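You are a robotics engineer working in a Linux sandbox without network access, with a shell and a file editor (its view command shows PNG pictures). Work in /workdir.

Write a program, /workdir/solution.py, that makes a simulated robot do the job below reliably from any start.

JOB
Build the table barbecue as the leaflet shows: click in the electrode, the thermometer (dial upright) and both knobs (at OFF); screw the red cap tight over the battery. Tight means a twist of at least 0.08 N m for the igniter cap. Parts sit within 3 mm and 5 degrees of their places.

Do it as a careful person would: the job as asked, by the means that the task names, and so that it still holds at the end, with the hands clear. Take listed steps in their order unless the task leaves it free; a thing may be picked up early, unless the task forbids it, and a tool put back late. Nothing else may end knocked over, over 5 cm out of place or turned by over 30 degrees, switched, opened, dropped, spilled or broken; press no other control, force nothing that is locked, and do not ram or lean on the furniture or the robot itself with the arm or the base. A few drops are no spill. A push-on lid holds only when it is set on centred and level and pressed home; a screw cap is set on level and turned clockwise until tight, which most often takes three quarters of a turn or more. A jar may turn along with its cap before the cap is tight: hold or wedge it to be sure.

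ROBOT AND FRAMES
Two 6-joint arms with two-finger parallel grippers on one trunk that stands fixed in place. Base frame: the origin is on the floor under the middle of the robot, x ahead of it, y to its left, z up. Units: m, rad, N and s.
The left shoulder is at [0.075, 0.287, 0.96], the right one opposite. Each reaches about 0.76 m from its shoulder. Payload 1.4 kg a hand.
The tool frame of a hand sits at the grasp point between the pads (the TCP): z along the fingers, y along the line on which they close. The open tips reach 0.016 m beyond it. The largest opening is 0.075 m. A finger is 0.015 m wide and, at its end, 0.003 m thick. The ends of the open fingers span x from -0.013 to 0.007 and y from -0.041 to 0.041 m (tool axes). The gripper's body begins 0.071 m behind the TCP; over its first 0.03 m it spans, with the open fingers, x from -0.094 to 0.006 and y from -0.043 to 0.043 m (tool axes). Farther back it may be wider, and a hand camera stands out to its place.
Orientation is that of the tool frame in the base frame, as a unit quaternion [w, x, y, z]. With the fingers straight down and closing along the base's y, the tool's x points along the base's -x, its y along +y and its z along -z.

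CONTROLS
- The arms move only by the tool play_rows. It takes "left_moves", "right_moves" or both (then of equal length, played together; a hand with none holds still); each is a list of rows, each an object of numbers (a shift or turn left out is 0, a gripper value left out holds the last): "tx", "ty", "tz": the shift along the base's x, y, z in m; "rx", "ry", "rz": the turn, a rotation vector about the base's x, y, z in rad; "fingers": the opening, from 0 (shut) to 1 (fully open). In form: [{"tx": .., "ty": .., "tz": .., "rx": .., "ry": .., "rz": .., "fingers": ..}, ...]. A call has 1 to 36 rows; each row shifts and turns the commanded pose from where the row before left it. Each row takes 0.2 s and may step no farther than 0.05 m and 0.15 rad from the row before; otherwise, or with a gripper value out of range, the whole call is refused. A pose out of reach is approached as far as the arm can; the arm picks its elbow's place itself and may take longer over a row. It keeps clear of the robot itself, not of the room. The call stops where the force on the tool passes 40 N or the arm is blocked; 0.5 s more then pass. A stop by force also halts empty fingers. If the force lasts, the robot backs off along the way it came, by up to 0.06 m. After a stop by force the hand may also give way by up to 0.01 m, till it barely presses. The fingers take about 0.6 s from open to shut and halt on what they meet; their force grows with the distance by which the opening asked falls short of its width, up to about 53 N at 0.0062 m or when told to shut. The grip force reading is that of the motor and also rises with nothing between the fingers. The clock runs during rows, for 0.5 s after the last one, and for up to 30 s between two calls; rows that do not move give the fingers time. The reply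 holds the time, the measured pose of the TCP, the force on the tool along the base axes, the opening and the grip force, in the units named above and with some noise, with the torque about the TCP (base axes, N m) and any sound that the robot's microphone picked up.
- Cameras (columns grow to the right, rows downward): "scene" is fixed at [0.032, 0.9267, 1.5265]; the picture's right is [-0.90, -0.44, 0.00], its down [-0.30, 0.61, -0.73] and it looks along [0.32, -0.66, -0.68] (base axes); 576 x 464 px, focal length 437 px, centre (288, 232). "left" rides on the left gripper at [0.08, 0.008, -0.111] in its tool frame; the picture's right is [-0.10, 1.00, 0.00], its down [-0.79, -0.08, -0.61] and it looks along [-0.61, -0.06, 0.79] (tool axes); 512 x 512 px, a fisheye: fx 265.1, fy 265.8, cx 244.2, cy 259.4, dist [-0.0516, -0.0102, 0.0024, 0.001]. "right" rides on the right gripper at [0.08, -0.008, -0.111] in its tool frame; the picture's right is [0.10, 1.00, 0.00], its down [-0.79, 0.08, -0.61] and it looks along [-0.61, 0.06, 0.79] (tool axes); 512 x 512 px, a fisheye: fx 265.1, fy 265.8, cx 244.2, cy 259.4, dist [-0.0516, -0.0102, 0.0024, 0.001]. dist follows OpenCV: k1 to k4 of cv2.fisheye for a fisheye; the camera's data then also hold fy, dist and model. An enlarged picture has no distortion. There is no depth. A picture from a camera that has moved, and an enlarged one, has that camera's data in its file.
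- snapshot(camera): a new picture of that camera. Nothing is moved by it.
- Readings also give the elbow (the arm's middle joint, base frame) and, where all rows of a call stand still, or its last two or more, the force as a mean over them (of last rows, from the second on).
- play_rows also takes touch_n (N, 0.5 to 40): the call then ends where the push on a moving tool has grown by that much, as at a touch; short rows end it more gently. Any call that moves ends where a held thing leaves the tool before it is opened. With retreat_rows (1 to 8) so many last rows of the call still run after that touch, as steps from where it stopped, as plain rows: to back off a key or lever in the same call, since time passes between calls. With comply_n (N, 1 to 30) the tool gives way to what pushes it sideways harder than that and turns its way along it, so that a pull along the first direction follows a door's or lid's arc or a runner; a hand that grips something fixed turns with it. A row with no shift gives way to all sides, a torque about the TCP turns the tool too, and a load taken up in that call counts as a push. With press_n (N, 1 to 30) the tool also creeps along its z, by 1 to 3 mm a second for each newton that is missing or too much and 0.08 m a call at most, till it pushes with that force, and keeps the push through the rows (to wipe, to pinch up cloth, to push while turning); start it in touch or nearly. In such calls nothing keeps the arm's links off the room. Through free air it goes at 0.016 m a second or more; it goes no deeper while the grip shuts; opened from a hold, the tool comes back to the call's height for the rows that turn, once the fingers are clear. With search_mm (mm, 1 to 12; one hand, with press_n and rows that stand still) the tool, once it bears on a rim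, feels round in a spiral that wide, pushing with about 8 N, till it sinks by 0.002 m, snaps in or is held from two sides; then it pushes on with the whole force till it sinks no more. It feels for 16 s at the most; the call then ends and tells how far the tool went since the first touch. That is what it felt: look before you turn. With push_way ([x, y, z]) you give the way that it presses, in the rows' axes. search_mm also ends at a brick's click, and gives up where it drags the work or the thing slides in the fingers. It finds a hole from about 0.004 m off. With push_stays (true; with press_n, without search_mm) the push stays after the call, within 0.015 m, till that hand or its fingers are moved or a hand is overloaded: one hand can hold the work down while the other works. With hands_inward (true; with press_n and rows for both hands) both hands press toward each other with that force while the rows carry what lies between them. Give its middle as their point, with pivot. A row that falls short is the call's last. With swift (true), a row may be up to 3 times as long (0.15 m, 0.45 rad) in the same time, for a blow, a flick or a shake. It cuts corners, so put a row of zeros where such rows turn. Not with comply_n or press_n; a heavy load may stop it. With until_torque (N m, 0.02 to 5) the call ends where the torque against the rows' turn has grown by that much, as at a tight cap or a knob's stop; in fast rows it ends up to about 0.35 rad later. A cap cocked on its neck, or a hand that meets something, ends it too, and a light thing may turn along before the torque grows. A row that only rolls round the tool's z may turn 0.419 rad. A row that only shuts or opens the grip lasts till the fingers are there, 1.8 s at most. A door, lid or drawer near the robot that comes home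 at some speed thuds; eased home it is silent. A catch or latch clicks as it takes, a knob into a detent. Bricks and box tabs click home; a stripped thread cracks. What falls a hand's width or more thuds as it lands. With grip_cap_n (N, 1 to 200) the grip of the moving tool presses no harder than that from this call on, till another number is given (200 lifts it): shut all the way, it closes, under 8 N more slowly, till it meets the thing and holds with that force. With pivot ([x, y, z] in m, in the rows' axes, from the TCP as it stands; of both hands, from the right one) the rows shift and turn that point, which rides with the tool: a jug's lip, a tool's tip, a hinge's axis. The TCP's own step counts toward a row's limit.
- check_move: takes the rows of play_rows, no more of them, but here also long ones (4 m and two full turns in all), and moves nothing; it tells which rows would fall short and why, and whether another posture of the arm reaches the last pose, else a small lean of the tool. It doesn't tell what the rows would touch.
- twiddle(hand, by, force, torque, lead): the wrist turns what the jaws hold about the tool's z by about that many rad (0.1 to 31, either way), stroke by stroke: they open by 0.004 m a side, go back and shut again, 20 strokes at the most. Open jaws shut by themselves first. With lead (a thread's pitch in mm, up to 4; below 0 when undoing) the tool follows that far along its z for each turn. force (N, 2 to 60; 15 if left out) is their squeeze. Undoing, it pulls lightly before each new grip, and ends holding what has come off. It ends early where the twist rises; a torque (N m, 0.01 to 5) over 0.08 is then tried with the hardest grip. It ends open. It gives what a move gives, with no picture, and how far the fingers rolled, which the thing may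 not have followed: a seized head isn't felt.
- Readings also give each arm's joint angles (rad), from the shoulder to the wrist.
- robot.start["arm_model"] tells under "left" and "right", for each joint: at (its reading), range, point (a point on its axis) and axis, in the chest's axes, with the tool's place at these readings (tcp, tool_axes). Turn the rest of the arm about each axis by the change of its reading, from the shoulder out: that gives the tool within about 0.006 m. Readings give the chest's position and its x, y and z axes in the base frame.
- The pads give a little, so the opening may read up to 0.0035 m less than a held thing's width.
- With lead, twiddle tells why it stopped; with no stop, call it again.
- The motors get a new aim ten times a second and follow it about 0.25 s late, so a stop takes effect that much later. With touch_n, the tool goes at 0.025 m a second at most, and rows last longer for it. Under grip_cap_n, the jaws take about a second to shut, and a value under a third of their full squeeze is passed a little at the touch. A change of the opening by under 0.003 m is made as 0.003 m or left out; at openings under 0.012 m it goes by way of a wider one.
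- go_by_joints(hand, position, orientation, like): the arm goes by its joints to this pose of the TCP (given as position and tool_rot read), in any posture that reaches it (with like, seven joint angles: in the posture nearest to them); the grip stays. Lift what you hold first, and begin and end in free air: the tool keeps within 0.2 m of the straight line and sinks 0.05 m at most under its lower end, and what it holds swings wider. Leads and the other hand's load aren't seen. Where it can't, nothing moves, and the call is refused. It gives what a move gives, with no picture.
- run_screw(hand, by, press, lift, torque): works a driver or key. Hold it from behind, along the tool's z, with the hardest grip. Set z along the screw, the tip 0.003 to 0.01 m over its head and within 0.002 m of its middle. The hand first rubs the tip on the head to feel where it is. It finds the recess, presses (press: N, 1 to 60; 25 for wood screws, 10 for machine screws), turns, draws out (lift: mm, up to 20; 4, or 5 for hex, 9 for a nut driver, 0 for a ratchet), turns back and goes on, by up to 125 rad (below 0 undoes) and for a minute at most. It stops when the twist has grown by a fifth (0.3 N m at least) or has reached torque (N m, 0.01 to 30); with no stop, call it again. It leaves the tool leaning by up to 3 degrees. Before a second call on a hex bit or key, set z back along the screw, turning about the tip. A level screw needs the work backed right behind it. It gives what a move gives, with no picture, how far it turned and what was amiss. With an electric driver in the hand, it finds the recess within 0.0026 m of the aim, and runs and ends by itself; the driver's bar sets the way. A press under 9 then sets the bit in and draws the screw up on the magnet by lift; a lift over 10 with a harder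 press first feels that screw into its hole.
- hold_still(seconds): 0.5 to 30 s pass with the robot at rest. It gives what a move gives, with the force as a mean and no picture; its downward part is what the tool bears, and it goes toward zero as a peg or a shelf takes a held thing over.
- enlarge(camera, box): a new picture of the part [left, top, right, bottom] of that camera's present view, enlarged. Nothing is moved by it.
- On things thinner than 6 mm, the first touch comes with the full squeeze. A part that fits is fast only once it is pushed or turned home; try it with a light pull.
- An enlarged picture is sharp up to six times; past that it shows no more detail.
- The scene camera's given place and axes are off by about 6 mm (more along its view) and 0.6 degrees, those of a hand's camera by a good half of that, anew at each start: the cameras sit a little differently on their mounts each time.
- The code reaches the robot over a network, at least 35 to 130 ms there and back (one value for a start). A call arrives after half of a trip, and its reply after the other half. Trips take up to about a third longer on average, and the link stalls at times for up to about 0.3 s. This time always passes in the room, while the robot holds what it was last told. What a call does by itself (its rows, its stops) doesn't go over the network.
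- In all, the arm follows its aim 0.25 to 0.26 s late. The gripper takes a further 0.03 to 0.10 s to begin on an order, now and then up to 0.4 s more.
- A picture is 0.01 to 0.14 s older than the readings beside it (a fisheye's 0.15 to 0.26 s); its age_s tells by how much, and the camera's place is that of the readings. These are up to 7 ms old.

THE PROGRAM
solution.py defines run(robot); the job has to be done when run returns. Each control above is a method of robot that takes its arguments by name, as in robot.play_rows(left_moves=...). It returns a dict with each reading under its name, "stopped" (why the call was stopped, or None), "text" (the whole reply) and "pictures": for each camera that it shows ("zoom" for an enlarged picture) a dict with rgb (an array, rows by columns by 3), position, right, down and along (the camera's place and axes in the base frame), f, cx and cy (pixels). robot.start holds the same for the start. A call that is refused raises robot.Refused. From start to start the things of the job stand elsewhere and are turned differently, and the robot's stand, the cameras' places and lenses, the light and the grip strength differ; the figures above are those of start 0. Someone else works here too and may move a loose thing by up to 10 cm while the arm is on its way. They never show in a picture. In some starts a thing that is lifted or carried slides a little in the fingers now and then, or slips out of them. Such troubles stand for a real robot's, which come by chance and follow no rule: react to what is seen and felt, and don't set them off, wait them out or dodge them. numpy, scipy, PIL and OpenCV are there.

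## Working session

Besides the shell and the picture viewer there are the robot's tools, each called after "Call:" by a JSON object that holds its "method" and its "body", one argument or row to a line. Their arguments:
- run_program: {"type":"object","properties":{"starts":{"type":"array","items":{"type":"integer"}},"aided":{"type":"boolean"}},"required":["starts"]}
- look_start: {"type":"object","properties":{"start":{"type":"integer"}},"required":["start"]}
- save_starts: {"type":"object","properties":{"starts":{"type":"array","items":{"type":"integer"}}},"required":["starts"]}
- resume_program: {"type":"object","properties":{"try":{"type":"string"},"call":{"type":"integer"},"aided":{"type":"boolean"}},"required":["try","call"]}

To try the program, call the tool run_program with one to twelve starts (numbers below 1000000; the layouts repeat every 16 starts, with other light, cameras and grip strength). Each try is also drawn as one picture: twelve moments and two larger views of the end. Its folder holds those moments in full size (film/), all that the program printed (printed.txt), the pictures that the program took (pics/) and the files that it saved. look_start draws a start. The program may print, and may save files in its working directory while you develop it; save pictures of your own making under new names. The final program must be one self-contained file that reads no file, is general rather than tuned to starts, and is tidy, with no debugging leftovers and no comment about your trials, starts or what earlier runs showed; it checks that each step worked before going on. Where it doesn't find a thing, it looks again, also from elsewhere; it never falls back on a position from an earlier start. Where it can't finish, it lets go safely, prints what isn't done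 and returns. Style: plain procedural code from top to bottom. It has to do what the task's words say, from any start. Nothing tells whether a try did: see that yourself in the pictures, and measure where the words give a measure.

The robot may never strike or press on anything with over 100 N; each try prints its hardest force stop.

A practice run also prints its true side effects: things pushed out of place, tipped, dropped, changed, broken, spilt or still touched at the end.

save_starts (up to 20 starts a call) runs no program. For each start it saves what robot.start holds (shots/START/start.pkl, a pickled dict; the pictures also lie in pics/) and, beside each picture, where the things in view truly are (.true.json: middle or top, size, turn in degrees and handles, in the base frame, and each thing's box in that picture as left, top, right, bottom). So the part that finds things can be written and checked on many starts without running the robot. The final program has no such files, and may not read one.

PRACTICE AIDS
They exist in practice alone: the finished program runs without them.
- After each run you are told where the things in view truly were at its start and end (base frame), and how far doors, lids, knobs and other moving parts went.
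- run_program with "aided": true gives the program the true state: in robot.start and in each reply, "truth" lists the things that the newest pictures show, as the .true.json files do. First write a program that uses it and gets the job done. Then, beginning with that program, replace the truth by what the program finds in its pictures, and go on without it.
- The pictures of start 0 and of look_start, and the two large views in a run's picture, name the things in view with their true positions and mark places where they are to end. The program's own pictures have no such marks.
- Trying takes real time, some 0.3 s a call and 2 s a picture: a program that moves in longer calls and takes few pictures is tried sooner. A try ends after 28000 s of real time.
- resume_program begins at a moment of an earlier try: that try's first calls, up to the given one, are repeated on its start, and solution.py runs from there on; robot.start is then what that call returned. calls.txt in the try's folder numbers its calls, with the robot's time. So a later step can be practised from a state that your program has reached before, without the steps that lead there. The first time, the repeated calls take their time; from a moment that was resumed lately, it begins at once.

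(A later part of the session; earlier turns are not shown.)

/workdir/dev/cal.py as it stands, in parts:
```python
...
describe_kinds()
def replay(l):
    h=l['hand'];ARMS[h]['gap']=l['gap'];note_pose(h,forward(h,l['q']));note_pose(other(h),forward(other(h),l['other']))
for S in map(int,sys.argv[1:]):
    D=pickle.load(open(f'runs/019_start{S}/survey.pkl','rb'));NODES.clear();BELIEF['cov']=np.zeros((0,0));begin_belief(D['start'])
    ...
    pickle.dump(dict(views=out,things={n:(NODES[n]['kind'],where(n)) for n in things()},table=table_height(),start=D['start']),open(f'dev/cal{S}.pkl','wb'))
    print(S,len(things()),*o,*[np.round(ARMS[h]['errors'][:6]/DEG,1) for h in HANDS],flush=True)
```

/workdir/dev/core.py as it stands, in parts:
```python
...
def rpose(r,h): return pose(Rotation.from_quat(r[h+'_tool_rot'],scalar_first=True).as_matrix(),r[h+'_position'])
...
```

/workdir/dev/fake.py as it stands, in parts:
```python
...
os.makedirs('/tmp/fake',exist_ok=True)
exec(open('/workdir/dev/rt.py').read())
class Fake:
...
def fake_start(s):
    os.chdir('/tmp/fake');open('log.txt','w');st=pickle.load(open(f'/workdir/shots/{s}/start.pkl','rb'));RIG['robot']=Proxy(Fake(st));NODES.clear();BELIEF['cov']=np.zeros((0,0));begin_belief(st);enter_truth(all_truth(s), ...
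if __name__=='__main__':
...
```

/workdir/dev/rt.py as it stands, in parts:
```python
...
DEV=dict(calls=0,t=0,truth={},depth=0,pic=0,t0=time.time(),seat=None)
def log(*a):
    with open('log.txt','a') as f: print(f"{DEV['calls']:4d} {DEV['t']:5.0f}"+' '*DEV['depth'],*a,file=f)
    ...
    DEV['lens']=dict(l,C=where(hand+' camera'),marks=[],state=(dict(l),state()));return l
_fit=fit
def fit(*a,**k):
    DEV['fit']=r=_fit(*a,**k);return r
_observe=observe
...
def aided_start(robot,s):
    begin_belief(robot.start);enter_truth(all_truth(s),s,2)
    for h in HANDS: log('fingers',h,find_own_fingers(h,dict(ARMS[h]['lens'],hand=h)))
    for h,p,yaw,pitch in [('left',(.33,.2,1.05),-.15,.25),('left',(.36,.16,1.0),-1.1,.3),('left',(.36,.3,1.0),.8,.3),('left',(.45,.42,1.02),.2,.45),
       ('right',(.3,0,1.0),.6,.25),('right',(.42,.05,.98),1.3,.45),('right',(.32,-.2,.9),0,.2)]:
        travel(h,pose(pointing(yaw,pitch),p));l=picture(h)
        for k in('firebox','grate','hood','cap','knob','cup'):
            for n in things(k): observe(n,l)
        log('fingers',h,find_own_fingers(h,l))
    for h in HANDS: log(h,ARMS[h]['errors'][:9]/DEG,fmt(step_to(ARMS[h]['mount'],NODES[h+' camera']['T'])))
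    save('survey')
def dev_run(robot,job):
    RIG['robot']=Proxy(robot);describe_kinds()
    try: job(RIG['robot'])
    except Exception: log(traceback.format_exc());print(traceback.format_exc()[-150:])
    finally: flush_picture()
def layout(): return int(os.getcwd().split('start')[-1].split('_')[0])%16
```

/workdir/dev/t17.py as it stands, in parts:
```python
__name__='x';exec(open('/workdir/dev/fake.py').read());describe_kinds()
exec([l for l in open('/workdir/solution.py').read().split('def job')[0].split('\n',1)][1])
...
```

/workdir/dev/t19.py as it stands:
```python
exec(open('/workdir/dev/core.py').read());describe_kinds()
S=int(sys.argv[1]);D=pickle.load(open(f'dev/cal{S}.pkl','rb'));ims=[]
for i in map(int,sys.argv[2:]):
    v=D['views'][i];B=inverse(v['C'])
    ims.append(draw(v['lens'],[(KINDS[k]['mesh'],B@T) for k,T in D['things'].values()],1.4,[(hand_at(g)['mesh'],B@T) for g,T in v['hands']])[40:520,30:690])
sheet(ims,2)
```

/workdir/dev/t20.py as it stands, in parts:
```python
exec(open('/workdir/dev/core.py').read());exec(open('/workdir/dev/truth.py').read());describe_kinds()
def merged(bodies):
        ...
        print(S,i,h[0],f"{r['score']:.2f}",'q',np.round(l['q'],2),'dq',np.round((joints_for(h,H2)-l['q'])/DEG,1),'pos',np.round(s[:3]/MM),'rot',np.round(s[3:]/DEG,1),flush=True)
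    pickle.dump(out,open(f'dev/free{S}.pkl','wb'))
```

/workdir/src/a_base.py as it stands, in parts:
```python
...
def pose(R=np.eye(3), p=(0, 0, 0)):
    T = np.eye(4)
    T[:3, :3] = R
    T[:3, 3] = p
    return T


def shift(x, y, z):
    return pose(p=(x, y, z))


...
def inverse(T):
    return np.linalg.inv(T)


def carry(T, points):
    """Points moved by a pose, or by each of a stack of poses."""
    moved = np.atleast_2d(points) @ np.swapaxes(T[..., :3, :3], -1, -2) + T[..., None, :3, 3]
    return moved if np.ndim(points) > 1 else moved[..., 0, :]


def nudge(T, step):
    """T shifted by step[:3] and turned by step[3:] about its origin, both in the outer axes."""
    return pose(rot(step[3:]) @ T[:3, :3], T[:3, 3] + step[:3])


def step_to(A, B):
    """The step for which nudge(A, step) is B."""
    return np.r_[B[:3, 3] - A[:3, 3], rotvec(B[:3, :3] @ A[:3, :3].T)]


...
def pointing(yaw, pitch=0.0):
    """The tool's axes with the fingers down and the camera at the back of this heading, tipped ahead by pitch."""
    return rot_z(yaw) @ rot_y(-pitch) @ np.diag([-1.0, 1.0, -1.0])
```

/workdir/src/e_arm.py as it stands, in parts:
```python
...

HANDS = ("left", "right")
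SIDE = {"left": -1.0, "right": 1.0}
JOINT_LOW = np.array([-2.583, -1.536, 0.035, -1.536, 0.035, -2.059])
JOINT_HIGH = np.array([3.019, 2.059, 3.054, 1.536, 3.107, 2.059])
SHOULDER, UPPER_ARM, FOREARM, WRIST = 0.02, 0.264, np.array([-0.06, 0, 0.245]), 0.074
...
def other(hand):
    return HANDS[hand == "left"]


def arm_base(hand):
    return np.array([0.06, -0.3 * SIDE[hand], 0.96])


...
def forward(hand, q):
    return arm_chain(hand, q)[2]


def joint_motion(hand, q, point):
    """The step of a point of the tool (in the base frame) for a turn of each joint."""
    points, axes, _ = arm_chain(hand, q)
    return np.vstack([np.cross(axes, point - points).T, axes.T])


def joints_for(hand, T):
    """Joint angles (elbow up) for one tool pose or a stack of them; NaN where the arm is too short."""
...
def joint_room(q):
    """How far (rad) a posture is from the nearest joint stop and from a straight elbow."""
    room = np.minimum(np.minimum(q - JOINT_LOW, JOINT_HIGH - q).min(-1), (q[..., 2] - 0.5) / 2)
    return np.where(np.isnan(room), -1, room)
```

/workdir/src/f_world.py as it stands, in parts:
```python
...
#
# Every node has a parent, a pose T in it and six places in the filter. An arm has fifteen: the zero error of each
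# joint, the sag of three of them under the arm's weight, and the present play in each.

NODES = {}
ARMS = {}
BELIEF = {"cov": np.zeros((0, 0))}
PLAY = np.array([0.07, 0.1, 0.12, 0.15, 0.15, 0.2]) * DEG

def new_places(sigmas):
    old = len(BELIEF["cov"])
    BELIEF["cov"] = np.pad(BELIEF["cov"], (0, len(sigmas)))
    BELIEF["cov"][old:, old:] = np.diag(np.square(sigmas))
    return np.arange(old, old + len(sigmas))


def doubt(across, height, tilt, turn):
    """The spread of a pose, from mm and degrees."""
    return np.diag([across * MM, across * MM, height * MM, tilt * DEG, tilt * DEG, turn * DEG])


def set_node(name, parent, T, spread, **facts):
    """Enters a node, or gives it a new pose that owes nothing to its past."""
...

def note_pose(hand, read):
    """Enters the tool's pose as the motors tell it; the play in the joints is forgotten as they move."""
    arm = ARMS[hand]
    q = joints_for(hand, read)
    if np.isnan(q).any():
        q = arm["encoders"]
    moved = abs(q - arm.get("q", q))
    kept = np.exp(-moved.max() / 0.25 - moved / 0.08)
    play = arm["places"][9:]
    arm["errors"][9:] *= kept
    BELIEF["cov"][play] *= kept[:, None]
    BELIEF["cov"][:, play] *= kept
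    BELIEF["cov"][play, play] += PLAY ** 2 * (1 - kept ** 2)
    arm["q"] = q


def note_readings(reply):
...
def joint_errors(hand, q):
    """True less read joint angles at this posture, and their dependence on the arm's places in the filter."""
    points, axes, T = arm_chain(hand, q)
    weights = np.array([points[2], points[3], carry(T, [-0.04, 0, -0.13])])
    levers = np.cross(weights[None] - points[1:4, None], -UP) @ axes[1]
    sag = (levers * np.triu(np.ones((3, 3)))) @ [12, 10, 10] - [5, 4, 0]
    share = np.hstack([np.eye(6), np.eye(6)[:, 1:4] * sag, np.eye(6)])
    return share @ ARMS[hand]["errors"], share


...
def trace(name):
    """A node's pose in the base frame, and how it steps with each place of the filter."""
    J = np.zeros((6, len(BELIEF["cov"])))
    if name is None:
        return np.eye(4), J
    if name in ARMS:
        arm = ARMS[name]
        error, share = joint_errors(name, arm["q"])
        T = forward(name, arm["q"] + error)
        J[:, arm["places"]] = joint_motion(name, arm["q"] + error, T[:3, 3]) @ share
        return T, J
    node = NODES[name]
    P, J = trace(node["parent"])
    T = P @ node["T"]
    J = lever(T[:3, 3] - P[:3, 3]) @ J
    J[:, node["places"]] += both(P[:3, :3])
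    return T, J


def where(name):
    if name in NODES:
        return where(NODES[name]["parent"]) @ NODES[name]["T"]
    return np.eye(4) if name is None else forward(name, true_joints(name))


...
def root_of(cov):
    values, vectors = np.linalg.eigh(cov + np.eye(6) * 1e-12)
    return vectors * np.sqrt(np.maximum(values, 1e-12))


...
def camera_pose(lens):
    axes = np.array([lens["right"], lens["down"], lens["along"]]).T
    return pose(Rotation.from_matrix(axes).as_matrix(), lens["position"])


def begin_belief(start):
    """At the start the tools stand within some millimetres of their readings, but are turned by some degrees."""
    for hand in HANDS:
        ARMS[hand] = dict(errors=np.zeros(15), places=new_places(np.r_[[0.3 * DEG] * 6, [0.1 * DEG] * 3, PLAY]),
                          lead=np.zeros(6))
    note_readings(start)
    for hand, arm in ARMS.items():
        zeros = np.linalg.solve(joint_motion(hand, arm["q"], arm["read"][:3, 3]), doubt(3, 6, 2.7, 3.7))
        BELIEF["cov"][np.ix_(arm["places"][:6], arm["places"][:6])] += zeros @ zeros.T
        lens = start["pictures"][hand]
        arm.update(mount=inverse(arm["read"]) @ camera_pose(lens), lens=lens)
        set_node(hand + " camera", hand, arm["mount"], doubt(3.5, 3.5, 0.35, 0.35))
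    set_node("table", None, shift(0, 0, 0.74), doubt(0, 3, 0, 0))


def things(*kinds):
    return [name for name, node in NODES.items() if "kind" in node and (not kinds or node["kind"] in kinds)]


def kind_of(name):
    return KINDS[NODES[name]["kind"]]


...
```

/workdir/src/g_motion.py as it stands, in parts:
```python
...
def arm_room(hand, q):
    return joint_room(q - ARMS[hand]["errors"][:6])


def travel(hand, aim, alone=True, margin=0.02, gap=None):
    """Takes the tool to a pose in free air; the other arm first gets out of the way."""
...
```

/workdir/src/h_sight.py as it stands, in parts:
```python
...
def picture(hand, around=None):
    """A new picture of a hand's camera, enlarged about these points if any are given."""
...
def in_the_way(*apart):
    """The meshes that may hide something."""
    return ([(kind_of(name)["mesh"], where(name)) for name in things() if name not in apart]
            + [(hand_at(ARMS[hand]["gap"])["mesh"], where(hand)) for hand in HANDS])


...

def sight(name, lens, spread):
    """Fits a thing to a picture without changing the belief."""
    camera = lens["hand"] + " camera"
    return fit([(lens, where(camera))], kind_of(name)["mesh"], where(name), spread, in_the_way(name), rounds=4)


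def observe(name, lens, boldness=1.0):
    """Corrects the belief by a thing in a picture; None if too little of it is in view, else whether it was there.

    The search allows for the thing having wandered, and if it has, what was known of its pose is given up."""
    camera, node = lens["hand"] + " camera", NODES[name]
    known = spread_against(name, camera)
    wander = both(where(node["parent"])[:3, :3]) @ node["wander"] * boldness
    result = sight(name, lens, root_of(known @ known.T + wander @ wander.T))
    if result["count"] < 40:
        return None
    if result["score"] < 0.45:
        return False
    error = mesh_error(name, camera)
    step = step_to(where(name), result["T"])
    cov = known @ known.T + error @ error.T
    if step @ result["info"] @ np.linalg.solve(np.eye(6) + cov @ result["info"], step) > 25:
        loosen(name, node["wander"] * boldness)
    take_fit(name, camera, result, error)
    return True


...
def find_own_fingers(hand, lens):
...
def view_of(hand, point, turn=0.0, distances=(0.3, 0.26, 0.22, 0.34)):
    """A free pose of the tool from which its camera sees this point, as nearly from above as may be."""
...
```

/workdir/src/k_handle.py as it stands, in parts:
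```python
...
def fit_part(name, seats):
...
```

```bash
cd /workdir; cat > dev/t21.py <<'E'
exec(open('/workdir/dev/core.py').read())
from scipy.optimize import least_squares
def model(h,q,x,mount):
    B=shift(*arm_base(h))
    return B@pose(rot(x[15:18]),x[12:15])@inverse(B)@forward(h,q+x[:6])@pose(rot(x[9:12]),x[6:9])@mount
c=np.r_[[8*DEG]*6,[1.5*MM]*3,[.3*DEG]*3]
PR={'joints':np.r_[c,[1*MM]*3,[.03*DEG]*3],
    'tilt':np.r_[c,[1*MM]*3,[2*DEG]*2,.01*DEG],
    'shift':np.r_[c,[15*MM]*3,[.03*DEG]*3],
    'both':np.r_[c,[15*MM]*3,[2*DEG]*2,.01*DEG]}
for S in (16,17,18,19,20,21,22,24,25,28,29,30):
    F=pickle.load(open(f'dev/free{S}.pkl','rb'))
    for h in HANDS:
        V=[f for f in F if f[0]==h and f[3]>.52];o=[];X={}
        for name,sd in PR.items():
            def res(z): return np.r_[np.concatenate([step_to(model(h,q,z*sd,m),C)/np.repeat([1.5*MM,.3*DEG],3) for _,q,C,s,i,m in V]),z]
            r=least_squares(res,np.zeros(18));o.append(f'{name} {2*r.cost:.0f}');X[name]=r.x*sd
        x=X['both'];y=X['shift']
        print(S,h[0],len(V),' '.join(o),np.round(x[:6]/DEG,1),np.round(x[12:15]/MM),np.round(x[15:17]/DEG,1),'|',np.round(y[:6]/DEG,1),np.round(y[12:15]/MM))
E
python dev/t21.py
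```

```text
16 l 4 joints 11 tilt 9 shift 6 both 5 [ 0.2  1.1 -1.7  1.1  1.3 -2.1] [-2. -4. -4.] [-0.2 -0.4] | [ 0.1  0.8 -1.7  1.   1.2 -2.1] [-2. -4. -3.]
16 r 5 joints 201 tilt 144 shift 36 both 22 [-1.  -0.2 -0.  -6.6 -1.6  4.3] [-31.  -1.  -5.] [-0.8 -0.8] | [-0.9  0.4 -0.8 -6.8 -0.5  3.9] [-35.  -1.  -1.]
17 l 4 joints 51 tilt 46 shift 8 both 7 [-0.5 -0.7  1.2  2.   0.9  1.6] [13. -6. -0.] [0.  0.3] | [-0.5 -0.5  1.3  2.   0.9  1.6] [13. -7. -0.]
17 r 5 joints 24 tilt 23 shift 18 both 17 [-0.3 -1.6  3.4 -1.7 -1.3 -3.4] [6. 2. 3.] [-0.2  0.4] | [-0.4 -1.2  3.4 -1.6 -1.3 -3.4] [6. 3. 3.]
18 l 5 joints 7 tilt 6 shift 6 both 5 [-1.   0.   2.3 -1.9 -2.5 -0.2] [1. 0. 6.] [ 0.2 -0.3] | [-0.9 -0.2  2.1 -1.9 -2.4 -0.2] [0. 0. 6.]
18 r 5 joints 32 tilt 28 shift 11 both 9 [-0.8  0.6  0.3 -2.7 -2.8  6.1] [-10.  -7.   3.] [-0.2 -0.4] | [-0.7  0.6 -0.  -2.6 -2.4  6. ] [-11.  -7.   3.]
19 l 5 joints 83 tilt 77 shift 11 both 10 [ 0.1  0.1  1.9 -4.7  1.6 -1.6] [-14.  -8.   8.] [ 0.  -0.3] | [ 0.1 -0.1  1.9 -4.8  1.7 -1.5] [-15.  -8.   8.]
19 r 5 joints 105 tilt 72 shift 33 both 24 [ 0.2 -0.9  0.7 -6.1  0.5 -1.9] [-22.   3.  -7.] [-0.7 -0.8] | [ 0.2 -0.5 -0.3 -6.   1.4 -2.3] [-26.   3.  -4.]
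20 l 5 joints 13 tilt 13 shift 8 both 8 [0.6 0.1 1.  0.1 2.1 1.9] [ 4. -1.  4.] [-0.1  0. ] | [0.5 0.1 1.  0.1 2.  1.9] [ 4. -1.  4.]
20 r 5 joints 22 tilt 17 shift 13 both 11 [ 0.1  0.4  1.1 -3.3 -0.1 -6.7] [-8.  3.  3.] [-0.1 -0.6] | [ 0.2  0.2  0.8 -3.4  0.2 -6.8] [-9.  3.  5.]
21 l 5 joints 21 tilt 15 shift 16 both 12 [-0.3  1.7 -2.3  1.4  0.9  3.1] [-2. -3. -0.] [ 0.2 -0.5] | [-0.3  1.6 -2.9  1.6  1.2  3.1] [-3. -4. -0.]
21 r 5 joints 21 tilt 20 shift 12 both 10 [-0.  -0.7  1.4  0.  -0.7 -4.3] [ 7.  2. -1.] [-0.4 -0.1] | [-0.  -0.3  1.3 -0.1 -0.3 -4.4] [6. 2. 0.]
22 l 5 joints 26 tilt 25 shift 7 both 4 [ 0.4  0.4 -0.2  1.8  1.3 -1.9] [ 7. -2. -3.] [ 0.  -0.4] | [ 0.5  0.1 -0.3  1.7  1.3 -1.9] [ 7. -2. -3.]
22 r 5 joints 84 tilt 61 shift 13 both 11 [-0.2  0.3  0.7 -5.2 -0.5  2.3] [-19.  -1.   5.] [-0.4 -0.1] | [-0.2  0.8  0.3 -5.2 -0.2  2.1] [-20.  -1.   5.]
24 l 5 joints 21 tilt 17 shift 17 both 15 [-0.3  0.1 -1.4  1.5 -0.2  1.4] [ 2. -3. -2.] [0.3 0.3] | [-0.3  0.2 -1.1  1.4  0.1  1.3] [ 2. -3. -2.]
24 r 5 joints 43 tilt 41 shift 15 both 12 [ 0.4 -1.2  2.   1.8  1.   4.7] [15. -2. -0.] [-0.7  0.5] | [ 0.4 -0.3  1.8  1.8  1.4  4.5] [15. -2.  0.]
25 l 5 joints 42 tilt 30 shift 26 both 17 [-0.5 -0.3  0.5  0.6 -0.8  2.4] [ 6. -0.  1.] [0.4 0.4] | [-0.5 -0.1  0.7  0.5 -0.4  2.4] [ 6. -1.  1.]
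25 r 5 joints 30 tilt 17 shift 18 both 11 [-0.2 -0.5  0.3 -1.4 -0.4 -3.3] [-5.  5. -3.] [-0.7 -0.5] | [-0.2  0.2 -0.4 -1.3  0.3 -3.6] [-8.  6. -2.]
28 l 4 joints 15 tilt 15 shift 4 both 4 [ 0.4 -0.7 -0.2 -0.1  2.  -0.5] [-3. -4. -6.] [-0.1 -0.1] | [ 0.5 -0.7 -0.7  0.2  1.9 -0.4] [-3. -4. -8.]
28 r 5 joints 65 tilt 62 shift 20 both 19 [ 0.7  0.1  1.3 -5.5  2.3 -2.3] [-18.   5.   8.] [0.3 0.2] | [ 0.7 -0.2  1.6 -5.5  2.  -2.2] [-17.   5.   7.]
29 l 4 joints 12 tilt 10 shift 7 both 5 [-0.7  0.2 -0.4 -0.5 -0.8  4.9] [-4.  1. -3.] [ 0.2 -0.3] | [-0.7  0.1 -0.7 -0.4 -0.6  4.9] [-4.  0. -3.]
29 r 5 joints 16 tilt 12 shift 11 both 9 [-0.1  0.1 -0.1 -0.9  0.5 -1.1] [-3.  4. -1.] [-0.4 -0.3] | [-0.   0.3 -0.4 -1.   0.9 -1.2] [-5.  4.  0.]
30 l 5 joints 17 tilt 16 shift 17 both 16 [-0.7 -0.2  1.1 -0.5 -1.6  0.9] [ 1. -1.  2.] [ 0.2 -0.1] | [-0.7 -0.4  1.3 -0.6 -1.4  0.9] [ 0. -1.  2.]
30 r 5 joints 27 tilt 16 shift 18 both 12 [ 0.3  0.3  0.5 -1.7  1.4  3.3] [-7.  1. -4.] [ 0.  -1.1] | [ 0.4 -0.   0.  -1.7  2.1  3.1] [-9.  1. -2.]
```

```bash
cd /workdir; python - <<'E'
p='src/e_arm.py';s=open(p).read()
s=s.replace('''HANDS = ("left", "right")
''','''HANDS = ("left", "right")
ARMS = {hand: dict(errors=np.zeros(18), lead=np.zeros(6)) for hand in HANDS}
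ZEROS, SAG, SLOP, FOOT = slice(0, 6), slice(6, 9), slice(9, 15), slice(15, 18)
''')
s=s.replace("return np.array([0.06, -0.3 * SIDE[hand], 0.96])","return np.array([0.06, -0.3 * SIDE[hand], 0.96]) + ARMS[hand][\"errors\"][FOOT]")
open(p,'w').write(s)
p='src/f_world.py';s=open(p).read()
s=s.replace('''An arm has fifteen: the zero error of each
# joint, the sag of three of them under the arm's weight, and the present play in each.''','''An arm has eighteen: the zero error of each
# joint, the sag of three of them under the arm's weight, the present play in each, and the shift of its foot.''')
s=s.replace("ARMS = {}\n","")
s=s.replace('''def note_pose(hand, read):
    """Enters the tool's pose as the motors tell it; the play in the joints is forgotten as they move."""
    arm = ARMS[hand]
    q = joints_for(hand, read)
    if np.isnan(q).any():
        q = arm["encoders"]
    moved''','''def note_pose(hand, read):
    """Enters the tool's pose as the motors tell it; the play in the joints is forgotten as they move."""
    arm = ARMS[hand]
    q = joints_for(hand, shift(*arm["errors"][FOOT]) @ read)
    if np.isnan(q).any():
        q = arm["encoders"]
    moved''')
s=s.replace('play = arm["places"][9:]\n    arm["errors"][9:] *= kept','play = arm["places"][SLOP]\n    arm["errors"][SLOP] *= kept')
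s=s.replace("share = np.hstack([np.eye(6), np.eye(6)[:, 1:4] * sag, np.eye(6)])","share = np.hstack([np.eye(6), np.eye(6)[:, 1:4] * sag, np.eye(6), np.zeros((6, 3))])")
s=s.replace('''@ share
        return T, J''','''@ share
        J[:3, arm["places"][FOOT]] = np.eye(3)
        return T, J''')
old=s[s.index('def begin_belief'):s.index('def things')]
new='''def begin_belief(start):
    """At the start the tools stand within some millimetres of their readings, however far the joints are off."""
    for arm in ARMS.values():
        arm["places"] = new_places(np.r_[ZERO_ERROR, [0.1 * DEG] * 3, PLAY, [3 * MM] * 3])
    note_readings(start)
    for hand, arm in ARMS.items():
        A = np.eye(len(BELIEF["cov"]))
        A[np.ix_(arm["places"][FOOT], arm["places"][ZEROS])] = -joint_motion(hand, arm["q"], arm["read"][:3, 3])[:3]
        BELIEF["cov"] = A @ BELIEF["cov"] @ A.T
        lens = start["pictures"][hand]
        arm.update(mount=inverse(arm["read"]) @ camera_pose(lens), lens=lens)
        set_node(hand + " camera", hand, arm["mount"], doubt(3.5, 3.5, 0.35, 0.35))
    set_node("table", None, shift(0, 0, 0.74), doubt(0, 3, 0, 0))


'''
s=s.replace(old,new)
s=s.replace("PLAY = np","ZERO_ERROR = np.array([0.7, 0.7, 1.3, 3.3, 2.0, 3.6]) * DEG\nPLAY = np")
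open(p,'w').write(s)
p='src/g_motion.py';s=open(p).read()
s=s.replace('ARMS[hand]["errors"][:6]','ARMS[hand]["errors"][ZEROS]');open(p,'w').write(s)
p='dev/core.py';s=open(p).read()
s+='''
def reset():
    NODES.clear();BELIEF['cov']=np.zeros((0,0))
    for h in HANDS: ARMS[h].clear();ARMS[h].update(errors=np.zeros(18),lead=np.zeros(6))
def read_of(h,q): return shift(*-ARMS[h]['errors'][FOOT])@forward(h,q)
def replay(l):
    h=l['hand'];ARMS[h]['gap']=l['gap'];note_pose(h,read_of(h,l['q']))
    if 'other' in l: note_pose(other(h),read_of(other(h),l['other']))
'''
open(p,'w').write(s)
p='dev/cal.py';s=open(p).read()
s=s.replace("NODES.clear();BELIEF['cov']=np.zeros((0,0));","reset();")
s=s[:s.index('def replay')]+s[s.index('for S in map'):]
s=s.replace("np.round(ARMS[h]['errors'][:6]/DEG,1) for h in HANDS","f\"{np.round(ARMS[h]['errors'][:9]/DEG,1)} {np.round(step_to(rpose(D['start'],h),forward(h,(q0:=joints_for(h,shift(*ARMS[h]['errors'][FOOT])@rpose(D['start'],h)))+joint_errors(h,q0)[0]))[:3]/MM)}\" for h in HANDS").replace("*o,*[","*o,'\\n   ',*[")
open(p,'w').write(s)
p='dev/fake.py';s=open(p).read()
s=s.replace("NODES.clear();BELIEF['cov']=np.zeros((0,0));","NODES.clear();BELIEF['cov']=np.zeros((0,0));")
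open(p,'w').write(s)
E
(python dev/cal.py 16 17 18 19 20 21 > /tmp/c1 &  python dev/cal.py 22 24 25 28 29 30 > /tmp/c2; wait); cat /tmp/c1 /tmp/c2; python dev/t19.py 16 5 7 8 9
```

```text
16 17 [63 62 62 62 62 62 62 62 62 62 61 61 61 61 61 60]2s [62 62 50 50 50 46 29 27 26 23 23 22 22 21 21 21]2s 
    [-0.3 -0.4  0.5 -0.   1.2 -2.2 -0.   0.1  0. ] [ 4. -1. -1.] [-1.1  0.1 -1.6 -6.  -0.9  3.6  0.1  0.1  0.1] [-7. 15.  3.]
17 17 [64 64 64 64 64 64 64 64 64 64 64 46 40 36 32 31]2s [58 57 57 57 57 57 57 57 57 57 57 56 56 56 50 38]2s 
    [-0.3 -1.1  1.4  1.8  0.9  1.6  0.1  0.1  0.1] [ 2.  5. -1.] [-0.6  0.7  0.8 -1.  -1.4 -3.4 -0.   0.2  0.2] [ 1. -1. -0.]
18 18 [67 67 67 67 66 66 66 66 66 66 66 66 66 65 34 34]2s [61 61 61 61 61 60 37 36 36 31 28 27 27 25 24 23]2s 
    [-1.1 -0.2  2.7 -2.4 -2.4 -0.3  0.   0.   0.1] [-0. -0. -0.] [-0.7  0.3  0.1 -3.1 -2.3  5.9  0.   0.1  0.1] [-4.  7.  2.]
19 17 [69 69 69 69 69 69 69 69 68 68 68 68 68 68 68 68]2s [64 64 64 54 53 53 53 53 52 52 45 30 24 23 23 23]2s 
    [ 0.2 -0.4  2.2 -5.3  1.7 -1.5  0.   0.1  0.1] [-1. -7. -0.] [ 0.2 -0.7  1.  -7.6  1.  -2.2  0.1  0.1  0.1] [-3. 13.  1.]
20 17 [63 63 63 63 63 63 63 63 62 62 62 62 34 34 34 28]2s [70 70 70 70 70 70 70 70 69 39 35 35 34 34 33 31]2s 
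    [ 0.5 -0.2  2.  -1.2  2.   1.9  0.1  0.1  0.1] [ 3.  4. -1.] [-0.2  0.4  1.  -4.   0.2 -7.   0.1  0.   0.1] [1. 5. 1.]
21 17 [61 61 61 61 61 61 61 61 61 61 61 61 61 60 36 29]2s [66 66 66 66 66 65 65 65 65 65 65 65 65 65 51 44]2s 
    [ 0.1 -0.4  0.2 -0.1  1.1  3.6  0.   0.   0. ] [ 2. -0. -0.] [-0.2  0.2 -0.2  0.6 -0.3 -4.5  0.   0.1  0.1] [-1. -0.  0.]
22 17 [59 59 59 59 59 59 59 59 59 59 59 59 59 58 57 37]2s [51 50 50 50 50 50 50 50 46 46 45 45 33 28 27 23]2s 
    [ 0.4 -0.9 -0.7  2.8  1.2 -1.9  0.1  0.  -0. ] [ 2.  8. -1.] [-0.2  0.5 -0.1 -4.8 -0.2  2.2  0.   0.   0.1] [-4. 12.  0.]
24 17 [66 66 66 66 66 66 66 66 66 66 66 66 48 41 32 29]2s [66 66 66 66 66 66 66 66 66 49 49 46 46 32 25 23]2s 
    [-0.2 -0.3  0.8 -0.4  0.1  1.4 -0.   0.   0.1] [ 2.  1. -0.] [ 0.2  1.2 -0.1  2.1  0.8  4.3 -0.   0.1  0.1] [ 3. -6.  0.]
25 17 [57 57 57 57 57 57 57 57 57 57 57 56 56 56 35 27]2s [61 61 61 61 61 61 60 60 60 52 52 52 48 43 42 28]2s 
    [-0.2 -0.2  0.1  1.1 -0.5  2.5 -0.1  0.   0.1] [ 0.  4. -1.] [-0.3  0.3 -1.4 -1.   0.3 -3.7  0.1  0.   0.1] [-2.  3.  0.]
28 17 [61 61 61 61 61 61 61 61 61 59 59 59 59 59 59 39]2s [63 62 53 53 53 53 53 52 45 45 45 27 26 25 25 24]2s 
    [ 0.6 -0.5 -2.8  2.1  1.9 -0.1  0.   0.   0. ] [-1.  1. -1.] [ 0.   0.9 -0.1 -4.6  1.7 -2.7 -0.1  0.1  0.1] [-1.  9.  1.]
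29 17 [65 65 65 65 65 65 65 65 65 65 64 64 64 64 30 24]2s [62 62 62 62 62 62 61 61 61 61 61 61 61 61 61 52]2s 
    [-0.5 -0.9  1.4 -1.9 -0.7  4.9  0.   0.   0.1] [-0. -1. -1.] [-0.2  0.1 -0.5 -1.2  1.  -1.2  0.   0.  -0. ] [-0.  2.  1.]
30 17 [62 62 62 62 62 62 62 62 62 62 62 62 62 61 61 61]2s [69 69 69 68 68 68 68 68 68 68 67 67 67 67 60 59]2s 
    [-0.5  0.2  0.3 -0.1 -1.4  1.1 -0.   0.   0. ] [-1.  1.  1.] [ 0.2 -0.1 -0.6 -1.6  1.9  3.   0.1  0.1  0.1] [-2.  5. -1.]
```

View /workdir/v/a.png

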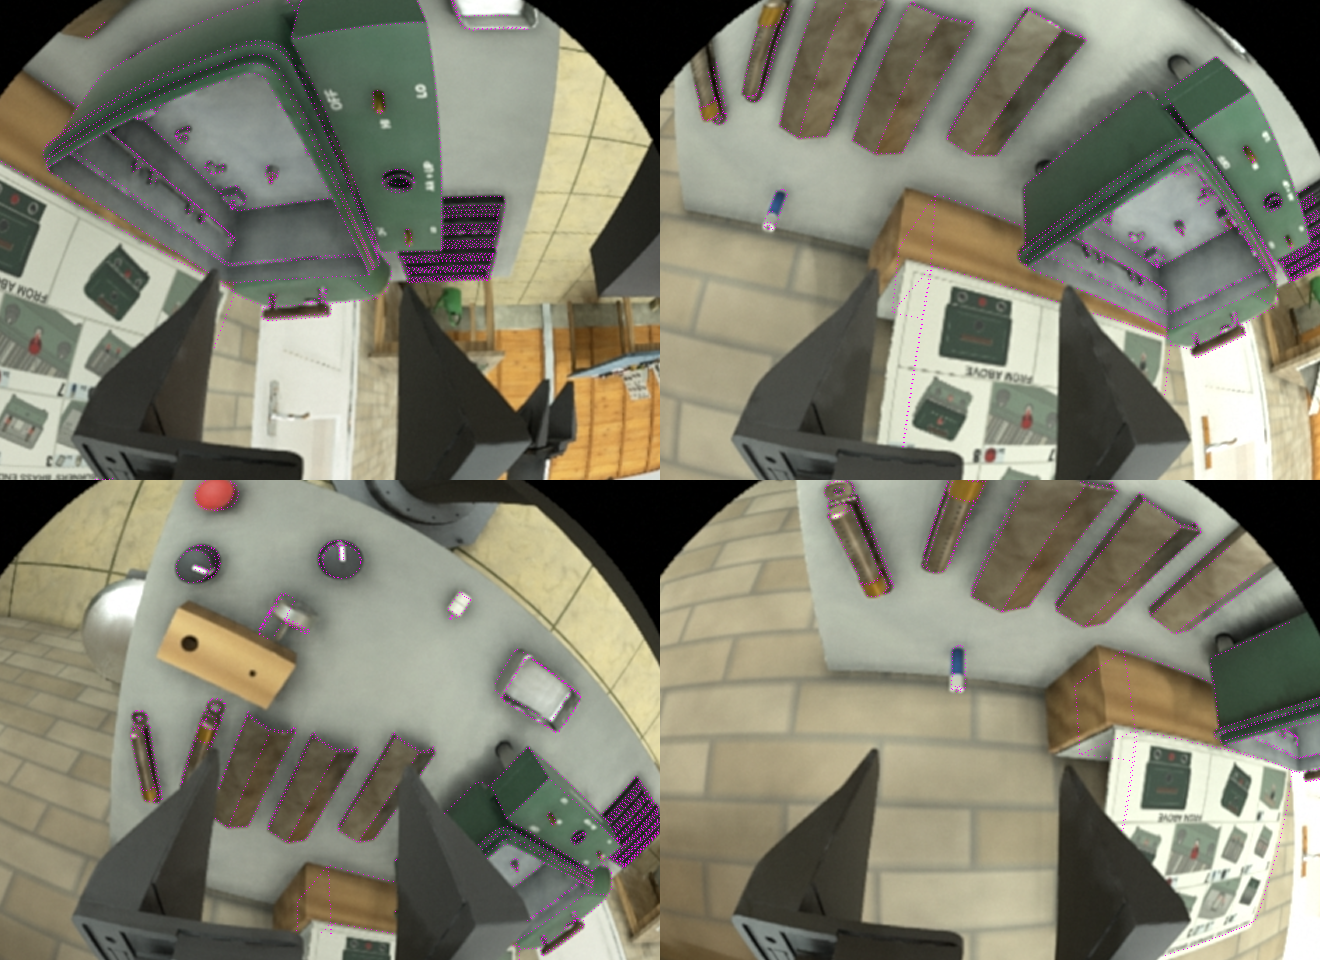

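```bash
cd /workdir; cat >> dev/t21.py <<'E'
    
E
cat > dev/t22.py <<'E'
exec(open('/workdir/dev/t21.py').read().split('for S in')[0])
sd=np.r_[ZERO_ERROR,[1.5*MM]*3,[.3*DEG]*3,[20*MM]*3,[.03*DEG]*3];X={h:[] for h in HANDS}
for S in (16,17,18,19,20,21,22,24,25,28,29,30):
    F=pickle.load(open(f'dev/free{S}.pkl','rb'))
    for h in HANDS:
        V=[f for f in F if f[0]==h and f[3]>.52]
        def res(z): return np.r_[np.concatenate([step_to(model(h,q,z*sd,m),C)/np.repeat([1.5*MM,.3*DEG],3) for _,q,C,s,i,m in V]),z]
        X[h].append(least_squares(res,np.zeros(18)).x*sd)
for h in HANDS:
    R=[];print(np.sqrt((np.array(X[h])**2).mean(0))[:6]/DEG)
    for x in np.arange(.2,.56,.05):
      for y in np.arange(-.5,.55,.05):
        for z in (.76,.82,.9,1.0,1.1):
          for p in (0,.3,.6):
            T=pose(pointing(0,p),(x,y,z));q=joints_for(h,T)
            if joint_room(q)<0: continue
            d=np.array([step_to(T,forward(h,q+k[:6]))[:3]+k[12:15] for k in X[h]]);R.append((np.sqrt((d**2).sum(1).mean()),x,y,z,p,np.sqrt((d**2).mean(0))/MM))
    R.sort(key=lambda r:r[0])
    for r in R[:6]: print(np.round(r[:5],4),r[5])
E
python dev/t22.py
```

```text
[0.4365 0.2935 0.3043 1.3437 1.3789 2.2541]
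[0.0018 0.5    0.3    0.9    0.    ] [0.8575 1.234  1.0712]
[0.0019 0.45   0.3    0.9    0.    ] [0.8822 1.3163 1.0472]
[0.0019 0.5    0.3    0.82   0.    ] [0.9938 1.2344 1.0705]
[0.002 0.5   0.35  0.9   0.   ] [1.0095 1.3267 1.0589]
[0.002 0.45  0.3   0.82  0.   ] [1.0555 1.317  1.0405]
[0.002 0.5   0.25  0.9   0.   ] [0.8558 1.4489 1.098 ]
[0.3601 0.2354 0.6387 3.4927 1.252  3.9655]
[ 0.0033  0.3    -0.3     1.      0.    ] [1.3911 1.0453 2.827 ]
[ 0.0033  0.35   -0.3     1.      0.    ] [1.4096 0.9353 2.8649]
[ 0.0034  0.25   -0.3     1.      0.    ] [1.3954 1.2278 2.8025]
[ 0.0034  0.35   -0.3     0.9     0.    ] [1.6074 0.9381 2.8381]
[ 0.0034  0.4    -0.3     1.      0.    ] [1.4763 0.924  2.9135]
[ 0.0034  0.3    -0.3     0.9     0.    ] [1.652  1.0484 2.792 ]
```

```bash
cd /workdir; python - <<'E'
p='src/f_world.py';s=open(p).read()
s=s.replace("[0.7, 0.7, 1.3, 3.3, 2.0, 3.6]","[0.5, 0.45, 0.6, 3.3, 1.7, 3.6]").replace("[3 * MM] * 3])","[2.5 * MM] * 3])")
s=s.replace('''"""At the start the tools stand within some millimetres of their readings, however far the joints are off."""''','''"""Straight ahead of its shoulder a tool stands about where it is read, however far the joints are off."""''')
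s=s.replace('''        A = np.eye(len(BELIEF["cov"]))
        A[np.ix_(arm["places"][FOOT], arm["places"][ZEROS])] = -joint_motion(hand, arm["q"], arm["read"][:3, 3])[:3]
''','''        ahead = arm_base(hand) + (0.32, 0, -0.06)
        motion = joint_motion(hand, joints_for(hand, pose(pointing(0), ahead)), ahead)
        A = np.eye(len(BELIEF["cov"]))
        A[np.ix_(arm["places"][FOOT], arm["places"][ZEROS])] = -motion[:3]
''')
open(p,'w').write(s)
E
(python dev/cal.py 16 17 18 19 20 21 > /tmp/c1 &  python dev/cal.py 22 24 25 28 29 30 > /tmp/c2; wait); cat /tmp/c1 /tmp/c2
```

```text
16 17 [63 63 62 61 61 61 61 60 60 60 60 56 56 56 44 36]2s [62 62 62 62 62 62 61 61 61 50 37 37 29 24 23 22]2s 
    [-0.3 -0.3  0.3  0.2  1.2 -2.2 -0.   0.1  0. ] [ 4. -0. -1.] [-1.1 -0.  -1.3 -6.2 -1.   3.6  0.1  0.1  0.1] [-6. 15.  3.]
17 17 [65 64 64 64 64 64 64 64 64 64 64 64 64 64 47 43]2s [58 57 57 57 57 57 57 57 57 57 57 57 57 56 56 23]2s 
    [-0.2 -0.7  0.6  2.5  1.   1.7  0.   0.2  0.1] [ 2.  5. -2.] [-0.6  0.5  0.5 -0.7 -1.5 -3.4  0.   0.2  0.2] [ 1. -1. -0.]
18 18 [67 67 66 66 66 66 66 66 66 66 66 66 66 66 66 34]2s [61 61 61 61 61 61 61 61 61 61 51 37 28 27 25 23]2s 
    [-1.1 -0.1  1.  -0.9 -2.4 -0.2 -0.   0.1  0.1] [-1.  0.  1.] [-0.7  0.1  0.4 -3.1 -2.4  5.9  0.   0.1  0.1] [-4.  6.  2.]
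19 17 [69 69 69 69 69 69 69 69 69 69 69 68 68 68 68 68]2s [65 65 64 64 64 64 64 63 63 54 53 37 28 27 23 22]2s 
    [ 0.2 -0.2  0.7 -4.1  1.7 -1.5  0.   0.1  0.1] [-1. -7. -0.] [-0.1 -0.6 -0.2 -6.5  0.8 -2.5  0.1  0.1  0.2] [-4. 14.  1.]
20 17 [63 63 63 63 63 63 62 62 62 62 62 62 62 62 62 35]2s [70 70 70 70 70 70 69 69 69 35 35 34 34 33 33 31]2s 
    [ 0.5 -0.1  0.7 -0.   2.   1.8  0.1  0.1  0.1] [ 3.  4. -1.] [-0.3  0.2  0.2 -3.1  0.1 -7.1  0.1  0.   0.1] [0. 5. 1.]
21 17 [61 61 61 61 61 61 61 61 61 61 61 61 61 61 25 22]2s [66 66 66 65 65 65 65 65 65 65 65 65 65 65 65 65]2s 
    [ 0.1 -0.2 -0.1  0.2  1.2  3.6  0.  -0.   0. ] [ 2. -0. -1.] [-0.1  0.3 -0.1  0.5 -0.3 -4.5  0.   0.1  0.1] [-0. -1.  0.]
22 17 [59 59 59 59 59 59 59 59 59 59 59 58 58 58 57 57]2s [60 60 59 59 59 59 59 59 59 51 50 50 49 49 26 23]2s 
    [ 0.5 -0.8 -0.3  2.4  1.3 -1.8  0.1 -0.  -0. ] [ 2.  8. -1.] [-0.3  0.2 -0.1 -4.7 -0.1  2.1  0.1  0.   0.1] [-5. 12.  1.]
24 17 [66 66 66 66 66 66 66 66 66 66 66 66 66 66 66 66]2s [66 66 66 66 66 66 66 66 66 66 65 52 42 28 27 22]2s 
    [-0.1 -0.1  0.3 -0.   0.1  1.4 -0.   0.   0.1] [2. 0. 0.] [ 0.1  0.8 -0.1  2.4  0.9  4.3  0.   0.1  0.1] [ 3. -6.  0.]
25 17 [58 58 58 57 57 57 57 57 57 57 57 57 57 57 57 57]2s [61 61 61 61 61 61 61 60 60 60 60 43 43 41 40 34]2s 
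    [-0.2 -0.5 -0.1  1.6 -0.5  2.5 -0.   0.   0. ] [ 1.  5. -1.] [-0.3  0.2 -1.1 -1.1  0.3 -3.6  0.1  0.   0.1] [-2.  3.  1.]
28 17 [61 61 60 60 60 60 60 60 60 59 59 59 59 59 59 23]2s [63 63 63 62 62 62 62 62 53 53 52 52 32 31 24 22]2s 
    [ 0.5 -0.5 -0.9  0.3  2.  -0.2 -0.  -0.   0.1] [ 0. -1. -2.] [ 0.   0.7 -0.1 -4.5  1.7 -2.7 -0.1  0.2  0.1] [-2.  9.  1.]
29 17 [65 65 65 65 65 65 65 65 65 64 64 64 37 29 26 25]2s [62 62 62 62 62 62 61 61 61 61 61 61 61 61 52 52]2s 
    [-0.4 -0.5  0.5 -1.4 -0.6  5.   0.1  0.   0.1] [-0. -2.  0.] [-0.1  0.1 -0.3 -1.4  1.  -1.1  0.   0.  -0. ] [-0.  2.  0.]
30 17 [62 62 62 62 62 62 62 62 62 62 62 62 62 62 62 62]2s [69 69 68 68 68 68 68 68 68 68 67 67 67 67 59 59]2s 
    [-0.7  0.   0.3  0.  -1.4  1.  -0.   0.   0. ] [-1.  0.  1.] [ 0.3 -0.  -0.6 -1.6  2.   3.   0.1  0.1  0.2] [-3.  5. -1.]
```

```bash
cd /workdir; python - <<'E'
p='src/h_sight.py';s=open(p).read()
s=s.replace('''def sight(name, lens, spread):
    """Fits a thing to a picture without changing the belief."""
    camera = lens["hand"] + " camera"
    return fit([(lens, where(camera))], kind_of(name)["mesh"], where(name), spread, in_the_way(name), rounds=4)
''','''def sight(name, lens, spread, tries=1):
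    """Fits a thing to a picture, from the believed pose and from others about it, without changing the belief."""
    views, T, others = [(lens, where(lens["hand"] + " camera"))], where(name), in_the_way(name)
    steps = np.random.default_rng(0).standard_normal((tries, 6)) * (np.arange(tries) > 0)[:, None] @ spread.T
    fits = [fit(views, kind_of(name)["mesh"], nudge(T, step), spread * (0.7 if tries > 1 else 1), others, 4) for step in steps]
    return max(fits, key=lambda result: result["score"] * (result["count"] > 0.6 * fits[0]["count"]))
''')
s=s.replace("def observe(name, lens, boldness=1.0):","def observe(name, lens, boldness=1.0, tries=1):")
s=s.replace("root_of(known @ known.T + wander @ wander.T))","root_of(known @ known.T + wander @ wander.T), tries)")
open(p,'w').write(s)
p='dev/rt.py';s=open(p).read()
old=s[s.index("    for h,p,yaw,pitch in [('left',(.33"):s.index("    for h in HANDS: log(h,ARMS")]
new='''    for i,(h,x,y,turn) in enumerate([('left',-.24,0,0),('left',-.37,-.13,-.4),('left',-.36,.28,0),('left',-.22,-.02,-.9),('right',-.25,-.05,.3),('right',-.36,-.2,0),('right',-.17,-.26,0)]):
        travel(h,view_of(h,carry(where('stand'),np.array([x,y,.03])),turn));l=picture(h)
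        observe('firebox',l,1,16 if i in(0,4) else 1)
        for k in('grate','hood','cap','knob','cup','tent'):
            for n in things(k): observe(n,l)
        log('fingers',h,find_own_fingers(h,l))
'''
s=s.replace(old,new)
s=s.replace('''_fit=fit
def fit(*a,**k):
    DEV['fit']=r=_fit(*a,**k);return r''','''_sight=sight
def sight(*a,**k):
    DEV['fit']=r=_sight(*a,**k);return r''')
open(p,'w').write(s)
E
cat > solution.py <<'E'
exec(open('/workdir/dev/rt.py').read())
def job(robot):
    aided_start(robot,layout())
    for k in ('electrode','cup','burner','tent','grate'):
        for n,seat in zip(things(k),SEATS[k]['seats']): fit_part(n,[seat])
def run(robot): dev_run(robot,job)
E
```

```text
(no output)
```

Call:
{"method": "run_program", "body": {
  "starts": [6],
  "aided": true
}}

```text
start 6: the program ran to its end; ended at 181 s after 121 calls; force stops 0; side effects: cupboard door1 is still touched; picture: runs/021_start6/film.png
truly, at the start (base frame, m): barbecue firebox middle [0.407, 0.254, 0.799], turned -93.0 degrees; foil grease cup middle [0.275, 0.046, 0.751], turned -91.0 degrees; burner tube middle [0.502, -0.158, 0.751], turned -83.0 degrees; burner tube middle [0.477, -0.216, 0.751], turned 89.0 degrees; flame tent middle [0.424, 0.066, 0.751], turned -93.0 degrees; flame tent middle [0.49, -0.011, 0.751], turned -89.0 degrees; flame tent middle [0.419, -0.092, 0.751], turned -84.0 degrees; half grate middle [0.257, 0.632, 0.747], turned -90.0 degrees; half grate middle [0.253, 0.483, 0.747], turned -90.0 degrees; igniter battery middle [0.244, -0.126, 0.765], turned 52.0 degrees; barbecue hood middle [0.445, 0.563, 0.793], turned -90.0 degrees; spark electrode middle [0.298, -0.041, 0.755], turned -88.0 degrees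; burner knob middle [0.229, -0.045, 0.752], turned -112.0 degrees; burner knob middle [0.192, -0.163, 0.752], turned -11.0 degrees; igniter cap middle [0.186, -0.22, 0.752], turned 52.0 degrees; hood thermometer middle [0.304, -0.203, 0.752], turned -159.0 degrees
truly, at the end (base frame, m): barbecue firebox middle [0.408, 0.254, 0.799], turned -93.0 degrees; foil grease cup middle [0.437, 0.254, 0.781], turned -93.0 degrees; burner tube middle [0.502, -0.158, 0.751], turned -83.0 degrees; burner tube middle [0.477, -0.216, 0.751], turned 89.0 degrees; flame tent middle [0.424, 0.066, 0.751], turned -93.0 degrees; flame tent middle [0.49, -0.011, 0.751], turned -89.0 degrees; flame tent middle [0.419, -0.092, 0.751], turned -84.0 degrees; half grate middle [0.257, 0.632, 0.747], turned -90.0 degrees; half grate middle [0.253, 0.483, 0.747], turned -90.0 degrees; igniter battery middle [0.244, -0.126, 0.765], turned 52.0 degrees; barbecue hood middle [0.445, 0.563, 0.793], turned -90.0 degrees; spark electrode middle [0.441, 0.305, 0.795], turned -102.0 degrees; burner knob middle [0.229, -0.045, 0.752], turned -112.0 degrees; burner knob middle [0.192, -0.163, 0.752], turned -11.0 degrees; igniter cap middle [0.186, -0.22, 0.752], turned 52.0 degrees; parts block middle [0.3, -0.132, 0.754], turned -90.0 degrees
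kdir/src/g_motion.py", line 184, in travel
    raise Trouble("the arm met something on its way")
<run_path>.Trouble: the arm met something on its way
```

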